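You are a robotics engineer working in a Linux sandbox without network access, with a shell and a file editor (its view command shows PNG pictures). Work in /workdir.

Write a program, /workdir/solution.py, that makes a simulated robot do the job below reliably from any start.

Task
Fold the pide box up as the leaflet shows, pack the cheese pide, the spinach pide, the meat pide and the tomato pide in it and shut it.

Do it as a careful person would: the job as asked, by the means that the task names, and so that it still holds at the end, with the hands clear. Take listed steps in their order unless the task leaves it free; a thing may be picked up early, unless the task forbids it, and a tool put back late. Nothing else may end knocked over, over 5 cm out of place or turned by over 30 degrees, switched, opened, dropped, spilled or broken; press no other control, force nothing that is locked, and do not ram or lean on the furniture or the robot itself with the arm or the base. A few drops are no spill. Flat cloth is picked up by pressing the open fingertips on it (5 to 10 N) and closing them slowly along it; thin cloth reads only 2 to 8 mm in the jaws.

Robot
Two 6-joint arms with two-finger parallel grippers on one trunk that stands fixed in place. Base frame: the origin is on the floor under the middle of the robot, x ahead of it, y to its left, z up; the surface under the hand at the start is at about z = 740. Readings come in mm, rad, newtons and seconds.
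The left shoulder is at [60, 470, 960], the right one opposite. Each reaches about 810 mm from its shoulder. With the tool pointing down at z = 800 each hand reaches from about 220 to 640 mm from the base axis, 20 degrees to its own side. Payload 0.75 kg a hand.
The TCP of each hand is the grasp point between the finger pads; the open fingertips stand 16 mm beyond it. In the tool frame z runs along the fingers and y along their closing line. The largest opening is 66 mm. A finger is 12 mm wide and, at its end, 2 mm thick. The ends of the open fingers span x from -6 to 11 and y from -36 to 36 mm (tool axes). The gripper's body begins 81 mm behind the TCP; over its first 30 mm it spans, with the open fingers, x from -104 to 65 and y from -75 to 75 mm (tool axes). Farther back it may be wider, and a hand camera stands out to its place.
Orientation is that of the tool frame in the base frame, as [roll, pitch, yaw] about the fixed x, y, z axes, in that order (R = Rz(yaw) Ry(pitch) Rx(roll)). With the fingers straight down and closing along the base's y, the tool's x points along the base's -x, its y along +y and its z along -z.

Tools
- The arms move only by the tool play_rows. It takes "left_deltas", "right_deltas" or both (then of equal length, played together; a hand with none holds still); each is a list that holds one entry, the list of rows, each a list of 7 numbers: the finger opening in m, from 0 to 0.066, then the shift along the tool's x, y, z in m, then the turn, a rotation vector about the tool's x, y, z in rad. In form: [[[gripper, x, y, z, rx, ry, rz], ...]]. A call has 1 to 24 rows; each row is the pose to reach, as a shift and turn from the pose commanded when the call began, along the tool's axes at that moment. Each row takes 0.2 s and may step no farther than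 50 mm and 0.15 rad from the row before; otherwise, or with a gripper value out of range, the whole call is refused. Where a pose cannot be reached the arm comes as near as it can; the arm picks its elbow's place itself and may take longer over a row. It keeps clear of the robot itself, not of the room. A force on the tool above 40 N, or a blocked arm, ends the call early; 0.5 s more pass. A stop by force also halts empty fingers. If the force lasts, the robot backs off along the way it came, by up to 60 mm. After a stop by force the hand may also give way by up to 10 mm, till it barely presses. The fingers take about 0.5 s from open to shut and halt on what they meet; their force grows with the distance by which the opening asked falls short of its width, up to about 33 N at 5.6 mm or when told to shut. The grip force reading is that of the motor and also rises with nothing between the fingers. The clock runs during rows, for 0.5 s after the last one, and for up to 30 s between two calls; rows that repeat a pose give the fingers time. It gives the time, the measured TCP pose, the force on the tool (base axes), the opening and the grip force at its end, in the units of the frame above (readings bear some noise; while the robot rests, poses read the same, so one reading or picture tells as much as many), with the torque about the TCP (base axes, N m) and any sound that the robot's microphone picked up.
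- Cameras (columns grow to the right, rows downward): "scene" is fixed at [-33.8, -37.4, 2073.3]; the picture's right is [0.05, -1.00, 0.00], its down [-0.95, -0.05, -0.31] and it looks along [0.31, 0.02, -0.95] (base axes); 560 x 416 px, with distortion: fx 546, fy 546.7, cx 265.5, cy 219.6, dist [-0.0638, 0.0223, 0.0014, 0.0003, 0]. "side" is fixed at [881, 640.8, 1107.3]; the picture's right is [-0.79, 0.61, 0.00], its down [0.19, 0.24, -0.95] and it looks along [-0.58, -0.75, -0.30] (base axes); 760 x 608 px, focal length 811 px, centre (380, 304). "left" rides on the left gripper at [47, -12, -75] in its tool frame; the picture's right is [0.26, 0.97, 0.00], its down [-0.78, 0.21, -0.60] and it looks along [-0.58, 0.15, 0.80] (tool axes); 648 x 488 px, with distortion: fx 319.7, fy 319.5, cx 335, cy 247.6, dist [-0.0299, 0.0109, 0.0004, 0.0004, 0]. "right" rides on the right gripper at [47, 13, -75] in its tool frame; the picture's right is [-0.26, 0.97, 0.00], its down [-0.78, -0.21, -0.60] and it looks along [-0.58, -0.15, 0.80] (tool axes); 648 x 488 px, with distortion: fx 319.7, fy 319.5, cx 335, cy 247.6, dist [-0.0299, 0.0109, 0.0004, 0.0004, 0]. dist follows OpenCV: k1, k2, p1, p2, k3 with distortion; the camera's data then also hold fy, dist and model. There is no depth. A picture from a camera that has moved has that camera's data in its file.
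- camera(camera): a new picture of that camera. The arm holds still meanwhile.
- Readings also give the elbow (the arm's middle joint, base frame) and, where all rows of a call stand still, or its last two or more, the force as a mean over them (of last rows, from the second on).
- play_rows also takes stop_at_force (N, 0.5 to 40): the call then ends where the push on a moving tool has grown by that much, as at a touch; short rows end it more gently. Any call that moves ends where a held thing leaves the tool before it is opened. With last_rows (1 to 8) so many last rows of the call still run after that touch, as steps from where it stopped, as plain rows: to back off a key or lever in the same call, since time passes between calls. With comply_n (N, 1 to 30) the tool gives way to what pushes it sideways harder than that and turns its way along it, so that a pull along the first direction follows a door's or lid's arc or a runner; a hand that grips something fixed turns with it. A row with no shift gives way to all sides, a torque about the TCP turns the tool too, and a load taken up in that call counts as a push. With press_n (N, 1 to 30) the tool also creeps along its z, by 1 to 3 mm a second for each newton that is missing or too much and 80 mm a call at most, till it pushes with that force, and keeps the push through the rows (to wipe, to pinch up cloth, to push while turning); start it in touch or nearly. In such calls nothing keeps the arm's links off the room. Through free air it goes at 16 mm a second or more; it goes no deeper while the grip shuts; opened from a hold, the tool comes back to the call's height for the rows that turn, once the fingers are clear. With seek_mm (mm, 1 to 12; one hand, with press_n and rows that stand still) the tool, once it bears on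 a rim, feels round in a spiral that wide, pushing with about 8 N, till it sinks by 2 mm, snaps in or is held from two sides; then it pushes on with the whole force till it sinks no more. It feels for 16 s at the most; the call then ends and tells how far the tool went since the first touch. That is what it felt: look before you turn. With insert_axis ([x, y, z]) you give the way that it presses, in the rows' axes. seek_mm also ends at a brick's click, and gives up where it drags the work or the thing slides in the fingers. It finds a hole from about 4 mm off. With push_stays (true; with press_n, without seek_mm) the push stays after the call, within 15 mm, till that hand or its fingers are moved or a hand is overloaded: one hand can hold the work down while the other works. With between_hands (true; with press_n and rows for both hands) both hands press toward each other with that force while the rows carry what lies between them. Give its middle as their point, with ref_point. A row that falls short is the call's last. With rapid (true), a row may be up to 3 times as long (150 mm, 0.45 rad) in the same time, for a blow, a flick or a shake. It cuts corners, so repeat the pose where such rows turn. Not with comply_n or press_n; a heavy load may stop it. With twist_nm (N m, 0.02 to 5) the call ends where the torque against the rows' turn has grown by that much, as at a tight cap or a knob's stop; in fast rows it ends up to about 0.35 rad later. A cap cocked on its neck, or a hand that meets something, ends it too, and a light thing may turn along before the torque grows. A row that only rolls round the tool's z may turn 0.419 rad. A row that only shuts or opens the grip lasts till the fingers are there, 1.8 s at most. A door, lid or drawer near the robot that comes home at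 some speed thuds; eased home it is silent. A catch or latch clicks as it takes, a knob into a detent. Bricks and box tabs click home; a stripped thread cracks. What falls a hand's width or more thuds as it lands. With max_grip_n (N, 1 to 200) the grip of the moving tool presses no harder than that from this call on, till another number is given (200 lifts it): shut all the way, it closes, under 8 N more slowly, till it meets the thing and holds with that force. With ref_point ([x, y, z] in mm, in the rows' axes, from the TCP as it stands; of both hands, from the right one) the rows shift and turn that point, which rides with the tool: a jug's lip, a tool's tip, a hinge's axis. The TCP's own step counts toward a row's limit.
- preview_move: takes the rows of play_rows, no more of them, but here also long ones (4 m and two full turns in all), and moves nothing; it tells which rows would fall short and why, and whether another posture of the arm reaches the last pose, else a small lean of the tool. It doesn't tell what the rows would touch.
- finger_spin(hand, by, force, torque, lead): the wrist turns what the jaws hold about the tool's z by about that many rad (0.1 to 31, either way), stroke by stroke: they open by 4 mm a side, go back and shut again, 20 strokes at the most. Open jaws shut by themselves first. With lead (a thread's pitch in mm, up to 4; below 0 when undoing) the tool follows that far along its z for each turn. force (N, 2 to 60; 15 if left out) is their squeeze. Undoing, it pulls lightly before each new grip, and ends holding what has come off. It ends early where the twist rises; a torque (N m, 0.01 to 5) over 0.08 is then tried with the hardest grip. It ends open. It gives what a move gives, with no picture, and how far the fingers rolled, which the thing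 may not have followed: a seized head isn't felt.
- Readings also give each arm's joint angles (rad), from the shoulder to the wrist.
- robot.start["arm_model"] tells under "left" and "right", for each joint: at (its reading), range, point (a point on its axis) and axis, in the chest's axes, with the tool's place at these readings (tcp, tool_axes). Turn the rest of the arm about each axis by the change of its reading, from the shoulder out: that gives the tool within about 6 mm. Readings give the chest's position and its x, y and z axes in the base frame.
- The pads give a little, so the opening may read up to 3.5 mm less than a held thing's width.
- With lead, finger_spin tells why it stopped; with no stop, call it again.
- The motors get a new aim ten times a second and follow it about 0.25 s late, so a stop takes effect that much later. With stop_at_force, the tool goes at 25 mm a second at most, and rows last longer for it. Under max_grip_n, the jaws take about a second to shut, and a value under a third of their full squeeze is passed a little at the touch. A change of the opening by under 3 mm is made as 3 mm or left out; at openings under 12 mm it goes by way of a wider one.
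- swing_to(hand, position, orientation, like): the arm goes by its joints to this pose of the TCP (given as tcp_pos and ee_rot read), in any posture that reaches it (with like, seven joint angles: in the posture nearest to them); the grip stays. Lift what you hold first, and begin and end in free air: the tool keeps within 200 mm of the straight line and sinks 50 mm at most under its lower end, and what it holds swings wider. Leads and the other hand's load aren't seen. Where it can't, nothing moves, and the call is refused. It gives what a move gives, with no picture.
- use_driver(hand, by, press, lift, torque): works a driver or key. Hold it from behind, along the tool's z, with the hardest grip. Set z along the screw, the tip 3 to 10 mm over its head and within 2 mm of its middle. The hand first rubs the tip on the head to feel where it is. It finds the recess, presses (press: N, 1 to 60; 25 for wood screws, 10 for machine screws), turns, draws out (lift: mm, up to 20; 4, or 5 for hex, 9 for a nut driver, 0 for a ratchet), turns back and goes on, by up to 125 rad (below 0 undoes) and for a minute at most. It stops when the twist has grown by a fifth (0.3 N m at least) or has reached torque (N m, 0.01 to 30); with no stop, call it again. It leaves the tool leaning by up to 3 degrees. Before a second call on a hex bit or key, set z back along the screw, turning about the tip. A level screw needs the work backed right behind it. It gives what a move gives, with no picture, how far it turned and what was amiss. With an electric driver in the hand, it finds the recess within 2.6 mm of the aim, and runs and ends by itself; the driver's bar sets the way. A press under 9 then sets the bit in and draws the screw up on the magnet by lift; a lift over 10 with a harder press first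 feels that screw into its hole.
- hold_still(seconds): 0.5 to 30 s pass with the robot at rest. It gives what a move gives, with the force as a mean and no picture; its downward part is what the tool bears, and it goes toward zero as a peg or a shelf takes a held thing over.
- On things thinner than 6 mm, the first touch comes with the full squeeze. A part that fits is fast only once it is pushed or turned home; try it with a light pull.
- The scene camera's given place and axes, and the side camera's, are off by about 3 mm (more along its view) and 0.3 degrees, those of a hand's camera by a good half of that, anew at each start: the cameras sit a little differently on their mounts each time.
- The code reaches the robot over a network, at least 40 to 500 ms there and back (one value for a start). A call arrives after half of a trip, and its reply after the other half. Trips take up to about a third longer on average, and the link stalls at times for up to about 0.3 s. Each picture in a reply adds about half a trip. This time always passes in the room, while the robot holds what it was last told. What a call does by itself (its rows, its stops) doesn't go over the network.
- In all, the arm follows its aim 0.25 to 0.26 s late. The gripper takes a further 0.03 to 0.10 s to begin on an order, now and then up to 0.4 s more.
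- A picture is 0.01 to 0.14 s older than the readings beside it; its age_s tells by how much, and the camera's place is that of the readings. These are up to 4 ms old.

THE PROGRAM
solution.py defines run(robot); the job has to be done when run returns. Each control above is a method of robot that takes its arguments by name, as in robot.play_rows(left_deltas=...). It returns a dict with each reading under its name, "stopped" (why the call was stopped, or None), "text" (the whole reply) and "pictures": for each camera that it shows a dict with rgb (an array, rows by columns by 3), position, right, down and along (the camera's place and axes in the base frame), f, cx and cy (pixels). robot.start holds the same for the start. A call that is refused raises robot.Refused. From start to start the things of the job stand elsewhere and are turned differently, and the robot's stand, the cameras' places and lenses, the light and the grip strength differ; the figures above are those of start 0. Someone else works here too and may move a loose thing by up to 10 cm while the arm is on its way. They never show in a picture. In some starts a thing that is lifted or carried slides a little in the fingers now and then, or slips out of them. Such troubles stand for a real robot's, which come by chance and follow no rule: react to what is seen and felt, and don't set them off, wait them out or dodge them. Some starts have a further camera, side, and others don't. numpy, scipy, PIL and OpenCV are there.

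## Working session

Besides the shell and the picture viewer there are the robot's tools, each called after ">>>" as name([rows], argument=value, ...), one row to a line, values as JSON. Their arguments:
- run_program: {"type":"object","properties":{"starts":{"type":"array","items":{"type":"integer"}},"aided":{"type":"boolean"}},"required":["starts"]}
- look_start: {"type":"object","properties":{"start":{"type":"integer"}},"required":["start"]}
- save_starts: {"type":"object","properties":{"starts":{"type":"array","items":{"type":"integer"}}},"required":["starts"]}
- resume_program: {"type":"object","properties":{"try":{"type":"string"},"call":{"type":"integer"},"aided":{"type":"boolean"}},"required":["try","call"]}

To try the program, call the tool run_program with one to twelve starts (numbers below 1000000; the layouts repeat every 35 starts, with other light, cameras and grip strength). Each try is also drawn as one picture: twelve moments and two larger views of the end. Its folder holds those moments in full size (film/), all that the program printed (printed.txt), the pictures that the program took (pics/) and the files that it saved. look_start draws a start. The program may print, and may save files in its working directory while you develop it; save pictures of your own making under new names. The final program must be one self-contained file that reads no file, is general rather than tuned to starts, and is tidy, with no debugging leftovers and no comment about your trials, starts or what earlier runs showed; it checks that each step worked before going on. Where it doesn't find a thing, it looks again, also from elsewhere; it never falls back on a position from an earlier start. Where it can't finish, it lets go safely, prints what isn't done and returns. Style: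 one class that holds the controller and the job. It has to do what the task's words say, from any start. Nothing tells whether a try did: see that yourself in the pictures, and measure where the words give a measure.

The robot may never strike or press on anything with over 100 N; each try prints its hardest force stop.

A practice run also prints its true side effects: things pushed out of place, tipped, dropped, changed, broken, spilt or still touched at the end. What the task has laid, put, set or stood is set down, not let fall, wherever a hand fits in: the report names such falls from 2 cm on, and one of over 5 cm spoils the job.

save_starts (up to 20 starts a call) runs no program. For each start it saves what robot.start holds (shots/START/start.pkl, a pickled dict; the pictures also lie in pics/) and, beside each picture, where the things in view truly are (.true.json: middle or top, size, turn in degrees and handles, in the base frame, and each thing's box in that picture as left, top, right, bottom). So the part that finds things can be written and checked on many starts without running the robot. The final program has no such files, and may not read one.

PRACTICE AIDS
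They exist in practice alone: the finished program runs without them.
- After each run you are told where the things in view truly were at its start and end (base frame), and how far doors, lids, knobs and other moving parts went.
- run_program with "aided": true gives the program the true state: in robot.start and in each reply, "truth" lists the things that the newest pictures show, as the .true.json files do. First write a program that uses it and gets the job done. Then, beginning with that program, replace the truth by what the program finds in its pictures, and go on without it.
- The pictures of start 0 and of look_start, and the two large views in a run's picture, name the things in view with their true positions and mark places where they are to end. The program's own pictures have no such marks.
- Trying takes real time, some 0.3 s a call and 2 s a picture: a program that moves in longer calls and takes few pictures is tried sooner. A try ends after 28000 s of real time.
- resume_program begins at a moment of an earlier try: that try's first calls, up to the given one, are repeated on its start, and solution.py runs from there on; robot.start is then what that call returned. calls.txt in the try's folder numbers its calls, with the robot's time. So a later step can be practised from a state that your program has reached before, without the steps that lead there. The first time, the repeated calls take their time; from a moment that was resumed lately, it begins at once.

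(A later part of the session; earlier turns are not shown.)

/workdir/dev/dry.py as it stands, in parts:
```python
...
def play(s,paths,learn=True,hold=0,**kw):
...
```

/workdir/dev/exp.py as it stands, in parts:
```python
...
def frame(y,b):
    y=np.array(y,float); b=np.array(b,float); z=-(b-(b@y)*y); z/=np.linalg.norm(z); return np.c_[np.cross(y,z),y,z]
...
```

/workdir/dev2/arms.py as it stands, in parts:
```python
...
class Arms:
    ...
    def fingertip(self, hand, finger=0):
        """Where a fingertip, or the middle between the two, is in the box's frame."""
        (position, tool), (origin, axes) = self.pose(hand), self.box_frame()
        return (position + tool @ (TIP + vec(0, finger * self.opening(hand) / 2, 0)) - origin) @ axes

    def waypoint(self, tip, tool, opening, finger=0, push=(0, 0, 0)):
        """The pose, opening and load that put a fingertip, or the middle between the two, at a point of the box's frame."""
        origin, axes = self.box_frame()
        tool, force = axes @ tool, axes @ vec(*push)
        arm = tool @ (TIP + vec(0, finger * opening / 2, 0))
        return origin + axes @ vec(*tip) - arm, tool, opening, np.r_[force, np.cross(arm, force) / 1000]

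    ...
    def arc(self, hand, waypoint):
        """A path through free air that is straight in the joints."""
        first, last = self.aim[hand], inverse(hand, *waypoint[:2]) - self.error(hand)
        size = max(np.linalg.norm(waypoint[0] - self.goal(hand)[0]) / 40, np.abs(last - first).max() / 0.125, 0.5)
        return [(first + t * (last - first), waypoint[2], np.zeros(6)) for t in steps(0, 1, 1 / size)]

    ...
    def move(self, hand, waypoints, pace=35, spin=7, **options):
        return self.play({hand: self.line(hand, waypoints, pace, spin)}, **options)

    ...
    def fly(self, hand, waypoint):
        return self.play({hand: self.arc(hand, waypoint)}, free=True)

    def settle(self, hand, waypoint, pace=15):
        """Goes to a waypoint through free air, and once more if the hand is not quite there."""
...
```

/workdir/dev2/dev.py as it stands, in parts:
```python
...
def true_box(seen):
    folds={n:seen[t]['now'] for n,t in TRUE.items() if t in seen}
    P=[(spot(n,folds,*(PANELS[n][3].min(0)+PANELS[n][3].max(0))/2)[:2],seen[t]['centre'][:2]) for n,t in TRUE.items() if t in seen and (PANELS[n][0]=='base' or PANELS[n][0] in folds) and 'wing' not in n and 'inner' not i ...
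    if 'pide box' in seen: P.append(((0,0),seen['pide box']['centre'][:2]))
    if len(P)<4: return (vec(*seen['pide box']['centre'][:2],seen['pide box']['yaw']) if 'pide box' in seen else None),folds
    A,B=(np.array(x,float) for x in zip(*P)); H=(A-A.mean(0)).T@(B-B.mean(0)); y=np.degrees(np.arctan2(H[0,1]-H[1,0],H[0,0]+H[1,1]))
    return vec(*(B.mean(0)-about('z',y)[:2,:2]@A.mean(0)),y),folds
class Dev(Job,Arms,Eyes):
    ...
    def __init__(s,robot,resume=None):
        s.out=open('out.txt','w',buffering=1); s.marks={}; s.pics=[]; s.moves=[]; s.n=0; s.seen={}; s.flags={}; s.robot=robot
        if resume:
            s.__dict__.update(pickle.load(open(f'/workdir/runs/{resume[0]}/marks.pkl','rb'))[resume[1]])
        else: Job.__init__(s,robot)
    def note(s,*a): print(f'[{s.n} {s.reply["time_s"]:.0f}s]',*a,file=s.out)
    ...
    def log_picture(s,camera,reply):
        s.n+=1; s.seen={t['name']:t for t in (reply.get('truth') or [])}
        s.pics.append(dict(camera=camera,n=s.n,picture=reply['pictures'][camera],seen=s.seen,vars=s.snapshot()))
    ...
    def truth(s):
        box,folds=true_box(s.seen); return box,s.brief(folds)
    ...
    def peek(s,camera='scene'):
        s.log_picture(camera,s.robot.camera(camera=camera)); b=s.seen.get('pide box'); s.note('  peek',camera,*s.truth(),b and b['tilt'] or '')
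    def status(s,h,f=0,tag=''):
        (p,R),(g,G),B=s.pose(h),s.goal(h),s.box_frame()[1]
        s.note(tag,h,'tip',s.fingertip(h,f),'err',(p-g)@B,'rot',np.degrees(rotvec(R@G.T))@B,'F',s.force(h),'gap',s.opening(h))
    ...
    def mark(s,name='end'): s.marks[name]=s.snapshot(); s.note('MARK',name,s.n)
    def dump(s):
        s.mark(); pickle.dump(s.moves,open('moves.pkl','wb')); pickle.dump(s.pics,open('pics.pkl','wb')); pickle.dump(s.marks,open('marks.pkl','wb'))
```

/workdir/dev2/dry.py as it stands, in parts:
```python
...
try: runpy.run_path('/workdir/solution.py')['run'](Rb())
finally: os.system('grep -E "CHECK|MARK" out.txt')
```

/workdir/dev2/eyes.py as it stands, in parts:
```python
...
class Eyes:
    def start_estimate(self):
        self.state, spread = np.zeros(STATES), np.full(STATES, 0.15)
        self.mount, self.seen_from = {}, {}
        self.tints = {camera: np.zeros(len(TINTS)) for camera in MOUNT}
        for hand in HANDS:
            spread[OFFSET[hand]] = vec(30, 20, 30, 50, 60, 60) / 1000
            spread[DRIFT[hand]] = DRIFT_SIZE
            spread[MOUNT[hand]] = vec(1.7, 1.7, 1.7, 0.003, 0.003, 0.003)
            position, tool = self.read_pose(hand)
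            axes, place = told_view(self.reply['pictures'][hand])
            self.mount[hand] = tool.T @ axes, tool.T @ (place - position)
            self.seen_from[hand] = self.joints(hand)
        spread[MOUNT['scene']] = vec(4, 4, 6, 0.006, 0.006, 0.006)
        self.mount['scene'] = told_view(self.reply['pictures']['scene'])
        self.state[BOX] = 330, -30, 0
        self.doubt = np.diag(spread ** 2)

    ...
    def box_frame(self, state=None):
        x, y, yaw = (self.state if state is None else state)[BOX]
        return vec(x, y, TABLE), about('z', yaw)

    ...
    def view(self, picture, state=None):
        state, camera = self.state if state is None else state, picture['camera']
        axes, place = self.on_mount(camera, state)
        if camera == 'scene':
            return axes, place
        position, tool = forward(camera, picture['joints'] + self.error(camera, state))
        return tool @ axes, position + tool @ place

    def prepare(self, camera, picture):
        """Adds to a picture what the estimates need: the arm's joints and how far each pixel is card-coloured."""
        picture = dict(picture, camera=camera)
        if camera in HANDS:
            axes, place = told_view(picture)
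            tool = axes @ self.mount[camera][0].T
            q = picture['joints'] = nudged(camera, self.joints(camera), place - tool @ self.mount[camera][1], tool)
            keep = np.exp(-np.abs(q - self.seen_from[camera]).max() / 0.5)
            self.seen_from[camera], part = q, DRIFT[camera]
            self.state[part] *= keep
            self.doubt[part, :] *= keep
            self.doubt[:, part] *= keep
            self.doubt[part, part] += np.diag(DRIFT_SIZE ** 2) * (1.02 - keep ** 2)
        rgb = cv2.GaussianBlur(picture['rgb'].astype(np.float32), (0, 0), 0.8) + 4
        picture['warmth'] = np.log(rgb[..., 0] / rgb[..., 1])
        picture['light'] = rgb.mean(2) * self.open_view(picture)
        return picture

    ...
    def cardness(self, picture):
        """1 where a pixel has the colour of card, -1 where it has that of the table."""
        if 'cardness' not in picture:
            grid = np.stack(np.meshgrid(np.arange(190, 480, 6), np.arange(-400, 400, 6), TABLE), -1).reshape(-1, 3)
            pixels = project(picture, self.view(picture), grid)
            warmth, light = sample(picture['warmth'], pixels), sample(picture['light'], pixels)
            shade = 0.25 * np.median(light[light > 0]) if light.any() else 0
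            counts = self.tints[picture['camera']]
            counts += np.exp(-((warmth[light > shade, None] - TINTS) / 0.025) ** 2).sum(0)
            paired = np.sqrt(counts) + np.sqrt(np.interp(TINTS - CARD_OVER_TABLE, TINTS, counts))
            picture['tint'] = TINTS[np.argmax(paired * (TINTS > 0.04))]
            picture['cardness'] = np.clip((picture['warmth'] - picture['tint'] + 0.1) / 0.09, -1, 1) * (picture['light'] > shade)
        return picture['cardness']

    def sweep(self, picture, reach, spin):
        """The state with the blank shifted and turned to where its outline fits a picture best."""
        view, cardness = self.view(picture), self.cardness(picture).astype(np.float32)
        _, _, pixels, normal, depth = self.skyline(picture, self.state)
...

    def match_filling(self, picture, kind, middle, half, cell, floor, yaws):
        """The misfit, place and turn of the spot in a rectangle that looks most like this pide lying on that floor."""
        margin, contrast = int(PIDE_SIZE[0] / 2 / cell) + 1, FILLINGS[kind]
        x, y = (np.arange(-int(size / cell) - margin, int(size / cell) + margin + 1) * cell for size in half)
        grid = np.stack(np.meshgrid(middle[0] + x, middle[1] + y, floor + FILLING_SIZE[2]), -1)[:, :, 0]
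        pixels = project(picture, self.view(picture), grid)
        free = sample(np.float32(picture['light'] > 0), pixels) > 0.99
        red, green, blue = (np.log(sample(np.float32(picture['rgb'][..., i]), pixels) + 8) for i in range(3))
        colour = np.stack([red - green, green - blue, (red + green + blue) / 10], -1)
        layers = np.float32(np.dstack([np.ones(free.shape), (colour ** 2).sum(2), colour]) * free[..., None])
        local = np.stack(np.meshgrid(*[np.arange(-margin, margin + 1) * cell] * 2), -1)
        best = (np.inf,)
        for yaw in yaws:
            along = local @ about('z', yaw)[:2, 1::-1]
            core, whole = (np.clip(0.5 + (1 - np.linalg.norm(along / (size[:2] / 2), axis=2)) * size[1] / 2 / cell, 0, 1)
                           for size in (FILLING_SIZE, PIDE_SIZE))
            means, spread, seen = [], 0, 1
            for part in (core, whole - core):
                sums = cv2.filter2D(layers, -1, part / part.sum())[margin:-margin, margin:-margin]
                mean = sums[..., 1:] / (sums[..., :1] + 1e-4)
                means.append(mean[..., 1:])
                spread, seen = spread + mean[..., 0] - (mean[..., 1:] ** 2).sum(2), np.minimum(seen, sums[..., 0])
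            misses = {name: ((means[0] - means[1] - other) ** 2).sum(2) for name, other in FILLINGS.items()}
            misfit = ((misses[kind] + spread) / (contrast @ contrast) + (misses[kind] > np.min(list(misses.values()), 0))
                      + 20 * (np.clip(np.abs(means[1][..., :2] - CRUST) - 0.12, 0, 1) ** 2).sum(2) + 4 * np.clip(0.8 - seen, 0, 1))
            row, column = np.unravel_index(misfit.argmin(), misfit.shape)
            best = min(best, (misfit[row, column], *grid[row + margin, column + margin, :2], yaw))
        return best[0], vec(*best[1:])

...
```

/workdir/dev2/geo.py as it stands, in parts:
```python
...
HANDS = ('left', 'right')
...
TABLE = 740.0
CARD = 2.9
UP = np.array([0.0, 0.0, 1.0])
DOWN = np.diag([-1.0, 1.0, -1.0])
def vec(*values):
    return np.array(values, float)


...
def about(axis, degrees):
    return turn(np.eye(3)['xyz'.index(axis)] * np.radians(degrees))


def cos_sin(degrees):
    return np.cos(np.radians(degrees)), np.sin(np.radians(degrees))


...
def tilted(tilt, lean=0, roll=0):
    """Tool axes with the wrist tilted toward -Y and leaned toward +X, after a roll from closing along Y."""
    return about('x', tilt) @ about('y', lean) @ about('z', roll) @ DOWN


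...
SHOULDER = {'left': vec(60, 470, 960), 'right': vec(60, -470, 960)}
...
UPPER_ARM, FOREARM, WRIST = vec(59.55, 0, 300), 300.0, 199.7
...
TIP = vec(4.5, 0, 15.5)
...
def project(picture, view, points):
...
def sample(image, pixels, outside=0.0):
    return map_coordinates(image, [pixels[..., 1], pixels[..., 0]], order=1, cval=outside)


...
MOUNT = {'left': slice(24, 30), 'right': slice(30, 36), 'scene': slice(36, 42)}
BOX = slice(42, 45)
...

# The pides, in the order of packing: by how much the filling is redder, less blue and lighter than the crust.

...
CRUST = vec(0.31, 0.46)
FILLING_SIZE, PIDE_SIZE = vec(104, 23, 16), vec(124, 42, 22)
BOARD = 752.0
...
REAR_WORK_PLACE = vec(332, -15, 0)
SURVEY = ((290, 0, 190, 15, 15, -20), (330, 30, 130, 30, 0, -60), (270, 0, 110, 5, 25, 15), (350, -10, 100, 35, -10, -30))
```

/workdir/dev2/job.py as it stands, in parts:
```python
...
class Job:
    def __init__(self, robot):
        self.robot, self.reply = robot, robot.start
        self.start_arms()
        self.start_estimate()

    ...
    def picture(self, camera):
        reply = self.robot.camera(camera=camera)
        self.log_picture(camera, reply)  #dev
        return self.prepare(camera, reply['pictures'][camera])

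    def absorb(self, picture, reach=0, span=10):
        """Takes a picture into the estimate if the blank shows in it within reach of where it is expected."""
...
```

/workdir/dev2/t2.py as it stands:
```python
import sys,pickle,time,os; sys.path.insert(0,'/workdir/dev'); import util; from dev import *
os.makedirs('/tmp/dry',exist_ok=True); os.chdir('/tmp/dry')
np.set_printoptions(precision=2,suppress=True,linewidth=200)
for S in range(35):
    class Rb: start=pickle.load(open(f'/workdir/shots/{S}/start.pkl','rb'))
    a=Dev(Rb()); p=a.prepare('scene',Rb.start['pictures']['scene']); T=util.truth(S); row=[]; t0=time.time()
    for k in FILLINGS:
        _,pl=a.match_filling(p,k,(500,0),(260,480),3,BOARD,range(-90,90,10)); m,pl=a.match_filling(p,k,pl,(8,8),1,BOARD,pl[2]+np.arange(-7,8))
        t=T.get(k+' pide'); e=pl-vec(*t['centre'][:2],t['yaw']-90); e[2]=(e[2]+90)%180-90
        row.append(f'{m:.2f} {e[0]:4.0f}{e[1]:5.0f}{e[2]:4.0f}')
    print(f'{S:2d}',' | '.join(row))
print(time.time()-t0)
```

View /tmp/v.png

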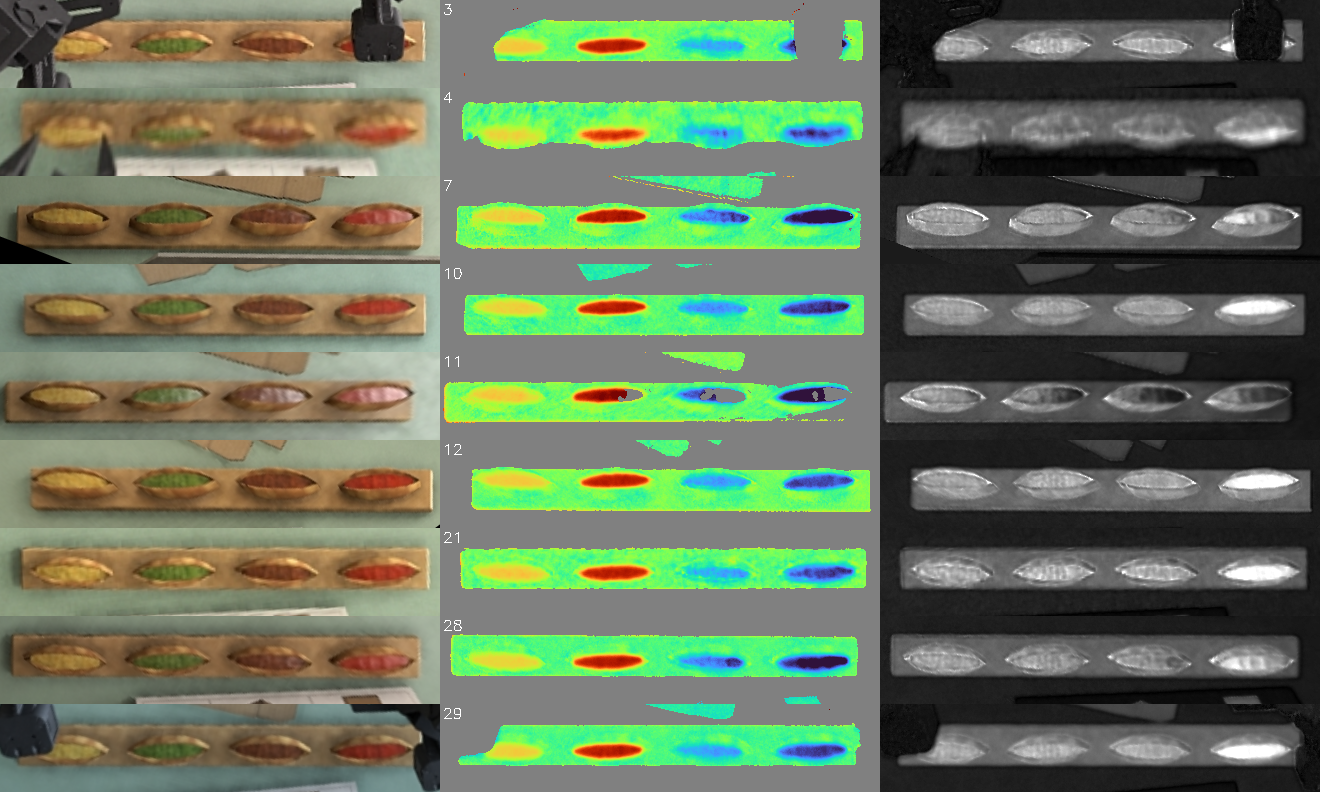

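```bash
cd /workdir/dev2; python - <<'EOF'
s=open('geo.py').read()
a=s.index("# The pides, in the order"); b=s.index("FILLING_SIZE, PIDE_SIZE")
s=s[:a]+'''# The pides in the order of packing, each with the hues between which its filling's colour sets in and fades out.
# A hue is the direction, in degrees, of (log red/green, log green/blue).

FILLINGS = {'cheese': (62, 69, 82, 88), 'spinach': (76, 88, 125, 140), 'meat': (22, 30, 43, 50), 'tomato': (-40, -20, 26, 36)}
TABLE_COLOUR = vec(-0.1, 0.06)
'''+s[b:]
open('geo.py','w').write(s)
s=open('eyes.py').read()
a=s.index("    def match_filling")
s=s[:a]+'''    def filling(self, picture, kind):
        """For each pixel, how far it has the colour of this pide's filling."""
        self.cardness(picture)
        colour = np.dstack([picture['warmth'], picture['yellowness']]) - self.cast[picture['camera']]
        hue = np.degrees(np.arctan2(colour[..., 1], colour[..., 0]))
        return np.interp(hue, FILLINGS[kind], (0, 1, 1, 0)) * np.interp(np.linalg.norm(colour, axis=2), (0.2, 0.3), (0, 1))

    def match_filling(self, picture, kind, middle, half, cell, floor, yaws):
        """Likeness, place and turn of the spot in a rectangle that looks most like this pide lying on that floor."""
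        margin = int(PIDE_SIZE[0] / 2 / cell) + 1
        x, y = (np.arange(-int(size / cell) - margin, int(size / cell) + margin + 1) * cell for size in half)
        grid = np.stack(np.meshgrid(middle[0] + x, middle[1] + y, floor + FILLING_SIZE[2]), -1)[:, :, 0]
        pixels = project(picture, self.view(picture), grid)
        vote = np.float32(sample((2 * self.filling(picture, kind) - 1) * (picture['light'] > 0), pixels))
        local = np.stack(np.meshgrid(*[np.arange(-margin, margin + 1) * cell] * 2), -1)
        best = (-np.inf,)
        for yaw in yaws:
            along = local @ about('z', yaw)[:2, 1::-1]
            core, whole = (np.clip(0.5 + (1 - np.linalg.norm(along / (size[:2] / 2), axis=2)) * size[1] / 2 / cell, 0, 1)
                           for size in (FILLING_SIZE, PIDE_SIZE))
            likeness = cv2.matchTemplate(vote, np.float32(core / core.sum() - (whole - core) / (whole - core).sum()), cv2.TM_CCORR) / 2
            row, column = np.unravel_index(likeness.argmax(), likeness.shape)
            best = max(best, (likeness[row, column], *grid[row + margin, column + margin, :2], yaw))
        return best[0], vec(*best[1:])

    def spot_pide(self, picture, kind, middle, half, floor):
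        """Likeness, place and turn of a pide within a rectangle."""
        _, place = self.match_filling(picture, kind, middle, half, 3, floor, range(-90, 90, 10))
        return self.match_filling(picture, kind, place, (8, 8), 1, floor, place[2] + np.arange(-7, 8))
'''
s=s.replace("""        picture['warmth'] = np.log(rgb[..., 0] / rgb[..., 1])
""","""        picture['warmth'], picture['yellowness'] = np.log(rgb[..., 0] / rgb[..., 1]), np.log(rgb[..., 1] / rgb[..., 2])
""")
s=s.replace("""(picture['light'] > shade)
        return""","""(picture['light'] > shade)
            bare = sample(picture['cardness'], pixels) < -0.99
            if bare.sum() > 300:
                colour = vec(np.median(warmth[bare]), np.median(sample(picture['yellowness'], pixels)[bare]))
                self.cast[picture['camera']] = colour - TABLE_COLOUR
        return""")
s=s.replace("""        self.tints = {camera""","""        self.cast = {camera: np.zeros(2) for camera in MOUNT}
        self.tints = {camera""")
open('eyes.py','w').write(s)
s=open('t2.py').read()
s=s.replace("_,pl=a.match_filling(p,k,(500,0),(260,480),3,BOARD,range(-90,90,10)); m,pl=a.match_filling(p,k,pl,(8,8),1,BOARD,pl[2]+np.arange(-7,8))","m,pl=a.spot_pide(p,k,(500,0),(260,480),BOARD)")
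open('t2.py','w').write(s)
EOF
python t2.py
```

```text
 0 0.23 -181 -283 -77 | 0.74    5   -4   0 | 0.67    6    3   3 | 0.72    6   -4  -1
 1 0.47    5   -3  -2 | 0.84    3    3   0 | 0.75    4    4   1 | 0.23    1  154   4
 2 0.82    2    3   0 | 0.25   19    0 -24 | 0.74    3    8   1 | 0.77    1    6   0
 3 0.53    4  -14   0 | 0.83    2   -4   0 | 0.73    3    0   1 | 0.23 -173  109 -82
 4 0.49    4  -16  -2 | 0.56    4   -5   0 | 0.58    2   -2   4 | 0.67    2   -4   2
 5 0.86   -1    0  -1 | 0.85   -1    0   0 | 0.61   -1    2   0 | 0.87   -2   -1   0
 6 0.54    3   -1  -1 | 0.82    2    6   0 | 0.80    3    9   2 | 0.79    3    6   1
 7 0.82   -7   -6   0 | 0.83   -5   -3   0 | 0.52   -4    8   8 | 0.89   -5   -7   1
 8 0.39   -5    4   5 | 0.64   -5    0   0 | 0.62   -4    6   1 | 0.78   -4    7   0
 9 0.36    3    3   0 | 0.78    3    7   0 | 0.66    5    9   1 | 0.42    5    8  -2
10 0.78   -2   -8   0 | 0.81   -1   -4   0 | 0.68   -1   -2   0 | 0.89   -1   -2   0
11 0.74   -2    4   0 | 0.65   -2    6  -1 | 0.31  -13 -133  -7 | 0.63   -3    7  -4
12 0.82   -6  -12   0 | 0.80   -5  -10   0 | 0.82   -3   -6  -1 | 0.83   -3   -6  -1
13 0.84    3   -7   0 | 0.83    4   -4   0 | 0.80    3   -1   0 | 0.88    3   -2   0
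14 0.80    2    4   2 | 0.78    3    4   1 | 0.69    4    7   3 | 0.81    4    7   1
15 0.81    5   -6   0 | 0.83    6   -1   0 | 0.77    7    1   0 | 0.89    7    2   0
16 0.82   -6    8  -1 | 0.83   -6    6  -1 | 0.75   -5    6   0 | 0.74   -5    3   0
17 0.73    4    4   1 | 0.77    4    4   1 | 0.45    3   31 -16 | 0.76    3    4   1
18 0.75   -9   -7   0 | 0.81   -9   -6   1 | 0.53   -4    3  11 | 0.35   -9  143   5
19 0.80    1   10  -1 | 0.80    1    9   0 | 0.69    1    8   1 | 0.44    0    4   2
20 0.80   -1   11   0 | 0.80    0   13   0 | 0.68    2   15   1 | 0.74    2   11   0
21 0.81    1   -9   0 | 0.80    1   -9   0 | 0.62    4   -7   0 | 0.79    1   -9   0
22 0.79   -3    2  -1 | 0.23   19 -392  21 | 0.64   -3    5   0 | 0.79   -3    5   0
23 0.83  -10    2   0 | 0.83  -11    3   0 | 0.45   77  117 -19 | 0.23  -85  149 -45
24 0.85    5   -5  -1 | 0.84    5   -5   0 | 0.57    6    7   1 | 0.61    5  -10  -1
25 0.32    8   -7  -1 | 0.75    7   -2   1 | 0.57    7   -3   0 | 0.82    5   -5   0
26 0.35    2  -13   1 | 0.81    2    0   1 | 0.77    3    3   2 | 0.22 -118  392  72
27 0.32    6    9   1 | 0.66    6    1   0 | 0.78    6    5   0 | 0.81    5    2   0
28 0.75    1    1   0 | 0.80    2    1   0 | 0.53    7   15  10 | 0.84    3    0   0
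29 0.56    4   -2   0 | 0.79    3    1   1 | 0.67    5    5   2 | 0.53    4    5   3
30 0.71    1   -4   1 | 0.81    1   -3   1 | 0.50    7    7  10 | 0.86    2   -1   0
31 0.23 -118 -181  61 | 0.67    4   -6  -1 | 0.71    3   -2   0 | 0.82    3   -4   0
32 0.83    7    1   1 | 0.25   21    0 -19 | 0.70    8    0   3 | 0.79   10    1   1
33 0.76   -1   -9   1 | 0.80   -1   -5   0 | 0.76   -1   -2   0 | 0.84   -2   -3   0
34 0.85   -6   -5   0 | 0.82   -6   -2   0 | 0.45   86  130 -13 | 0.85   -6    0   0
0.19240856170654297
```

```bash
cd /workdir/dev2; python - <<'EOF'
s=open('eyes.py').read()
a=s.index("    def filling("); b=s.index("    def match_filling")
s=s[:a]+'''    def filling(self, picture, kind, pixels):
        """1 where pixels have the colour of this pide's filling, -1 where they have another strong colour, else 0."""
        self.cardness(picture)
        colour = np.stack([sample(picture[layer], pixels) for layer in ('warmth', 'yellowness')], -1) - self.cast[picture['camera']]
        hue = np.degrees(np.arctan2(colour[..., 1], colour[..., 0]))
        strong = np.interp(np.linalg.norm(colour, axis=-1), (0.33, 0.45), (0, 1)) * sample(np.float32(picture['light'] > 0), pixels)
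        baked = (strong > 0.9) & (np.abs(hue - CRUST_HUE) < 10)
        if baked.sum() > 50:
            hue += CRUST_HUE - np.median(hue[baked])
        return np.float32(np.interp(hue, FILLINGS[kind], (-1, 1, 1, -1)) * strong)

'''+s[b:]
s=s.replace("""        pixels = project(picture, self.view(picture), grid)
        vote = np.float32(sample((2 * self.filling(picture, kind) - 1) * (picture['light'] > 0), pixels))
""","""        vote = self.filling(picture, kind, project(picture, self.view(picture), grid))
""")
open('eyes.py','w').write(s)
s=open('geo.py').read()
s=s.replace("'cheese': (62, 69, 82, 88), 'spinach': (76, 88, 125, 140), 'meat': (22, 30, 43, 50), 'tomato': (-40, -20, 26, 36)}\n","'cheese': (60, 68, 82, 88), 'spinach': (74, 86, 125, 140), 'meat': (22, 30, 42, 49), 'tomato': (-40, -20, 26, 36)}\nCRUST_HUE = 55\n")
open('geo.py','w').write(s)
EOF
python t2.py
```

```text
 0 0.15    4 -174   4 | 0.77    4   -4   0 | 0.66    5    1   1 | 0.61    5    0   2
 1 0.51    5   -5  -3 | 0.90    3    3   0 | 0.81    4    4   0 | 0.17   28  413   2
 2 0.82    2    4   0 | 0.16   25 -102   5 | 0.70    2    8   1 | 0.67    0    8   1
 3 0.57    4  -14  -2 | 0.88    2   -4   0 | 0.72    2    0   0 | 0.17    4  407   1
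 4 0.49    3  -15  -3 | 0.50    2   -7  -1 | 0.58    1   -3   3 | 0.49    0   -2   2
 5 0.86   -1    0  -1 | 0.90   -1    1   0 | 0.80   -2    2   0 | 0.78   -2    0   0
 6 0.54    3    0  -2 | 0.83    2    6   0 | 0.75    2   10   2 | 0.68    2    8   2
 7 0.78   -6   -6   0 | 0.80   -5   -3   0 | 0.56   -5   -2   1 | 0.78   -5   -6   0
 8 0.48   -6    7   3 | 0.70   -5    0   0 | 0.77   -4    5   0 | 0.71   -4    5   1
 9 0.44    3   -4   0 | 0.87    3    7   0 | 0.76    4    9   1 | 0.36    4   14   0
10 0.82   -1   -8   0 | 0.84   -1   -4   0 | 0.81    0   -3   0 | 0.79    0   -1   0
11 0.61   -1    4  -1 | 0.53   -1    1   0 | 0.29    0    8   4 | 0.41   -1    4   1
12 0.79   -5  -13   0 | 0.80   -5   -9   0 | 0.80   -3   -6  -1 | 0.76   -3   -6  -1
13 0.82    3   -7   0 | 0.83    4   -4   0 | 0.75    4   -2   0 | 0.78    3   -2   0
14 0.80    2    4   1 | 0.80    3    5   1 | 0.69    4    6   2 | 0.73    3    9   2
15 0.79    5   -6   0 | 0.82    6   -1   0 | 0.80    7    1   0 | 0.79    7    2   0
16 0.86   -6    8  -1 | 0.90   -6    6  -1 | 0.72   -5    7   0 | 0.64   -6    0  -2
17 0.83    4    5   1 | 0.87    4    5   1 | 0.69    4    6   0 | 0.64    2    2   2
18 0.86   -9   -7   0 | 0.88   -9   -6   1 | 0.78   -8   -6   1 | 0.18   -6   -7   4
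19 0.81    1   11  -1 | 0.86    1    9   0 | 0.63    0    9   0 | 0.39    1    9   0
20 0.81   -2   12   0 | 0.87    0   13   0 | 0.64    1   16   1 | 0.61    2   13   0
21 0.85    1   -9   0 | 0.87    1   -8   0 | 0.57    2   -6   0 | 0.59    1   -6   0
22 0.85   -3    2  -1 | 0.16   39 -184  -1 | 0.75   -3    4   0 | 0.65   -4    8   0
23 0.87  -10    2   0 | 0.90  -11    3   0 | 0.27  -11    5  -1 | 0.16   13  208   3
24 0.85    5   -4  -1 | 0.88    5   -5   0 | 0.52    6   -1   1 | 0.53    6   -4  -1
25 0.34    7   -6   1 | 0.84    7   -2   1 | 0.77    7   -3   1 | 0.71    5   -5   0
26 0.35    2  -13   0 | 0.83    2    1   1 | 0.67    3    5   1 | 0.16   35  383   4
27 0.34    7    8   2 | 0.68    6    3  -1 | 0.77    6    5  -1 | 0.70    5    3   0
28 0.85    1    1   0 | 0.88    2    1   0 | 0.69    2   -1   0 | 0.83    3    0   0
29 0.66    5   -7  -2 | 0.88    3    1   1 | 0.73    4    4   1 | 0.43    4   -2   1
30 0.87    1   -4   0 | 0.91    1   -3   1 | 0.81    2   -2   0 | 0.82    2   -1   0
31 0.16   48 -255  -4 | 0.73    4   -6  -1 | 0.71    3   -3   0 | 0.68    2   -3   0
32 0.84    7    1   0 | 0.16   36 -107   4 | 0.68    8    1   1 | 0.72   10    2   1
33 0.77    0   -9   1 | 0.81    0   -4   0 | 0.77    0   -2  -1 | 0.74   -1   -3   0
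34 0.86   -6   -5   0 | 0.90   -6   -2   0 | 0.26  -12 -142   1 | 0.75   -7    0   1
0.16678667068481445
```

```bash
cd /workdir/dev2; python - <<'EOF'
s=open('geo.py').read()
s=s.replace("SURVEY =","""PARKED = {'left': (vec(270, 440, 1020), DOWN, 66), 'right': (vec(270, -400, 980), DOWN, 66)}
SIGN = {'left': -1, 'right': 1}
REACH = 568
SURVEY =""")
open('geo.py','w').write(s)
s=open('dev.py').read()
s=s.replace("        else: Job.__init__(s,robot)","            s.__dict__.setdefault('cast',{c:np.zeros(2) for c in MOUNT})\n        else: Job.__init__(s,robot)")
s=s.replace("    def status(","""    def log_pide(s,p,kind,likeness,place,floor):
        t=s.seen.get(kind+' pide'); e=''
        if t: e=place-vec(*t['centre'][:2],t['yaw']-90); e[2]=(e[2]+90)%180-90
        s.note('  pide',kind,p['camera'],f'{likeness:.2f} floor {floor:.0f}',place,'in box',s.in_tray(place),'err',e,t and (t['foot_top_z'],t['tilt']))
    def pides(s,camera='scene'):
        s.log_picture(camera,s.robot.camera(camera=camera)); b,_=true_box(s.seen)
        for k in FILLINGS:
            t=s.seen.get(k+' pide')
            if t and b is not None and abs(t['centre'][0]-b[0])<130: s.note('   true',k,(vec(*t['centre'])-(*b[:2],TABLE))@about('z',b[2]),'yaw',round((t['yaw']-b[2])%180-90),'tilt',t['tilt'],'box',b)
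    def status(""")
open('dev.py','w').write(s)
s=open('job.py').read()
s+='''
    # The pides. Their places are x, y and the turn of their length away from y.

    def park(self, *hands):
        self.play({hand: self.arc(hand, PARKED[hand]) for hand in hands}, free=True)

    def in_tray(self, place):
        """A pide's place in the box's frame."""
        origin, axes = self.box_frame()
        return vec(*((vec(*place[:2], TABLE) - origin) @ axes)[:2], (place[2] - self.state[BOX][2] + 90) % 180 - 90)

    def sight_pide(self, picture, kind, middle, half, floor, least):
        likeness, place = self.spot_pide(picture, kind, middle, half, floor)
        self.log_pide(picture, kind, likeness, place, floor)  #dev
        return place if likeness > least else None

    def grip_for(self, place, floor):
        """The hand that reaches a pide most squarely, its axes and fingertips' place in the pide's frame, and their tilt."""
        axes, cramped = about('z', place[2]), np.interp(self.in_tray(place)[0], (185, 215), (-10, 0))
        for effort in np.linspace(0, 2, 21):
            tilt, skew, incline = (np.interp(effort, (0, 1, 2), angles) for angles in ((20, 34, 36), (0, 0, 26), (cramped, cramped, 17)))
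            tip = vec(0, 0, 2.5 + 5 * cos_sin(tilt)[1] + 24 * abs(cos_sin(incline)[1]))
            tools = {hand: about('z', -k * skew) @ about('y', -incline) @ tilted(k * tilt, 0, 90 * k) for hand, k in SIGN.items()}
            spans = {hand: np.linalg.norm(vec(*place[:2], floor) + tip - axes @ tool @ (TIP + WRIST * UP) - SHOULDER[hand])
                     for hand, tool in tools.items()}
            hand = min(spans, key=spans.get)
            if spans[hand] < REACH:
                break
        self.note('   grip', hand, tilt, skew, incline, spans[hand])  #dev
        return hand, tools[hand], tip, tilt

    def pick(self, kind, place, floor):
        """Takes a pide gently across its middle and lifts it."""
        hand, tool, tip, tilt = self.grip_for(place, floor)

        def over(back, opening, aside=0, height=0):
            axes = about('z', place[2])
            return vec(*place[:2], floor + height) + axes @ (tip - tool @ (TIP + vec(-aside, 0, back))), axes @ tool, opening, np.zeros(6)
        self.fly(hand, over(110, 66, 20, 30))
        for back, half in ((70, (110, 110)), (25, (15, 15))):
            picture = self.picture(hand)
            self.sight_pide(picture, kind, place, half, floor - 12, 0.4)  #dev
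            place = self.sight_pide(picture, kind, place, half, floor, 0.4)
            self.move(hand, [over(back, 66, back / 4)], free=True)
        self.sight_pide(self.picture(hand), kind, place, half, floor, 0.4)  #dev
        self.settle(hand, over(6, 66))
        self.move(hand, [over(0, 58)], 5)
        self.status(hand, 0, 'at pide')  #dev
        self.move(hand, [over(0, 0)], rest=3, max_grip_n=4.5)
        self.status(hand, 0, 'has pide'); self.note(self.reply[hand + '_grasp_force'])  #dev
        self.move(hand, [over(0, 0, 0, 15), over(25, 0, 0, 45)], 12, carrying=True)
        self.status(hand, 0, 'lifted'); self.peek(hand); self.note(self.seen.get(kind + ' pide'))  #dev
        return hand, tool, tip, tilt

    def put(self, hand, tool, tip, tilt, x):
        """Carries the pide in a hand round the lid and sets it down in the tray."""
        tool = about('x', -SIGN[hand] * (tilt - 20)) @ tool
        start, clear = self.fingertip(hand), 68 + 62 * cos_sin(tilt - 20)[1]

        def above(x, y, height, opening=0, back=0):
            return self.waypoint(vec(x, y, height) + tip - back * tool[:, 2], tool, opening)
        way = [above(max(start[0] - 40, 175), start[1], clear), above(150, min(start[1], 45), clear), above(x, 4, clear)]
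        self.move(hand, way, 25, carrying=True)
        self.status(hand, 0, 'over tray'); self.pides()  #dev
        self.move(hand, [above(x, 4, 30)], 12, carrying=True)
        self.move(hand, [above(x, 4, CARD + 1)], 5)
        self.status(hand, 0, 'set down'); self.pides()  #dev
        opening = self.opening(hand) + 9
        self.move(hand, [above(x, 4, CARD + 1, opening, back) for back in (0, 0, 0, 35)] + [above(x, 4, CARD + 1, 66, 115)], 15,
                  max_grip_n=200)

    def nudge(self, place, x):
        """Slides a pide sideways along the tray's floor with two fingertips."""
        start, way = self.in_tray(place), np.sign(x - self.in_tray(place)[0])
        lead = way * (26 if way > 0 else 24)

        def beside(x, height, opening=50):
            return self.waypoint((x - lead, start[1], height), DOWN, opening)
        clear = start[0] - way * (7 + 28 * abs(cos_sin(start[2])[1]))
        self.fly('right', beside(clear, 90))
        self.move('right', [beside(clear, CARD + 5)], 15, free=True)
        self.move('right', [beside(x, CARD + 5)], 6)
        self.status('right', 0, 'nudged')  #dev
        self.move('right', [beside(x - way * 5, CARD + 6), beside(x - way * 5, 110, 66)], 20, free=True)

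    def pack(self, kind, drop, slot):
        self.park(*HANDS)
        scene = self.picture('scene')
        self.absorb(scene)
        place = self.sight_pide(scene, kind, (500, 0), (260, 480), BOARD, 0.3)
        hand, *grip = self.pick(kind, place, BOARD)
        self.put(hand, *grip, drop)
        picture = self.picture(hand)
        self.absorb(picture)
        place = self.sight_pide(picture, kind, self.state[BOX], (100, 60), TABLE + CARD, 0.3)
        self.pides()  #dev
        if abs(self.in_tray(place)[0] - slot) > 8:
            if hand == 'left':
                self.park(hand)
            self.nudge(place, slot)
            self.pides()  #dev
        self.mark('packed ' + kind)  #dev
'''
open('job.py','w').write(s)
s=open('dry.py').read()
s=s.replace("D.dump=","""def sight(s,p,kind,middle,half,floor,least):
    t=util.truth(S)[kind+' pide']
    return vec(*s.state[BOX]) if floor==TABLE+CARD else vec(*t['centre'][:2],t['yaw']%180-90)
D.sight_pide=sight; D.pides=lambda *a:None
D.dump=""").replace('CHECK|MARK','CHECK|MARK|grip')
open('dry.py','w').write(s)
EOF
cat > /workdir/solution.py <<'EOF'
import sys; sys.path.insert(0,'/workdir/dev2')
from dev import *
Dev.SKIP='FW WT IW ns nfe fs ffe nbe fbe nw fw'.split()
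def run(robot):
    a=Dev(robot,resume=('054_start25','folded flap'))
    try:
        for kind,drop,slot in zip(FILLINGS,(30,-10,-5,-21),(76,-76,33,-21)): a.pack(kind,drop,slot)
    finally: a.dump()
EOF
python dry.py 25; python dry.py 29;  python dry.py 24
```

```text
[259 504s]    grip right 20.0 0.0 0.0 539.1342488574109
[274 540s] MARK packed cheese 274
[275 543s]    grip right 34.4 5.200000000000005 3.400000000000003 567.576410829605
[290 578s] MARK packed spinach 290
[291 581s]    grip left 34.2 2.6000000000000023 1.7000000000000015 566.0124094739771
[307 618s] MARK packed meat 307
[308 621s]    grip left 20.0 0.0 0.0 550.4234157345458
[324 659s] MARK packed tomato 324
time 659.4999999999995 calls 324
[259 504s]    grip left 20.0 0.0 0.0 544.3727201313213
[275 543s] MARK packed cheese 275
[276 546s]    grip left 34.8 10.400000000000004 6.8000000000000025 562.3952438285404
[292 584s] MARK packed spinach 292
[293 588s]    grip right 36.0 26.0 17.0 570.237786802571
[308 621s] MARK packed meat 308
[309 624s]    grip right 34.6 7.800000000000001 5.1000000000000005 567.3958595239479
[324 659s] MARK packed tomato 324
time 659.2999999999994 calls 324
[259 504s]    grip left 28.400000000000002 0.0 -6.039318296296311 566.0538381091611
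[275 542s] MARK packed cheese 275
[276 545s]    grip right 31.200000000000003 0.0 -10.0 566.5095823124511
[283 557s]    CHECK right reach 0.61 line [569, 540]
[291 580s] MARK packed spinach 291
[292 583s]    grip right 20.0 0.0 -10.0 512.9411780010888
[307 617s] MARK packed meat 307
[308 620s]    grip right 20.0 0.0 -10.0 455.7596292767972
[323 656s] MARK packed tomato 323
time 655.7999999999996 calls 323
```

```bash
cd /workdir; ls; ls dev2; wc -l dev2/*.py; cat solution.py
```

```text
dev
dev2
pics
runs
shots
solution.py
start0
__pycache__
arms.py
dev.py
dry.py
eyes.py
geo.py
job.py
mont.py
o.sh
probe.py
t1.py
t2.py
t3.py
t4.py
t5.py
t6.py
t7.py
  198 dev2/arms.py
   82 dev2/dev.py
   22 dev2/dry.py
  273 dev2/eyes.py
  317 dev2/geo.py
  579 dev2/job.py
   11 dev2/mont.py
   13 dev2/probe.py
   16 dev2/t1.py
   12 dev2/t2.py
   17 dev2/t3.py
   17 dev2/t4.py
   12 dev2/t5.py
   10 dev2/t6.py
   14 dev2/t7.py
 1593 total
import sys; sys.path.insert(0,'/workdir/dev2')
from dev import *
Dev.SKIP='FW WT IW ns nfe fs ffe nbe fbe nw fw'.split()
def run(robot):
    a=Dev(robot,resume=('054_start25','folded flap'))
    try:
        for kind,drop,slot in zip(FILLINGS,(30,-10,-5,-21),(76,-76,33,-21)): a.pack(kind,drop,slot)
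    finally: a.dump()
```

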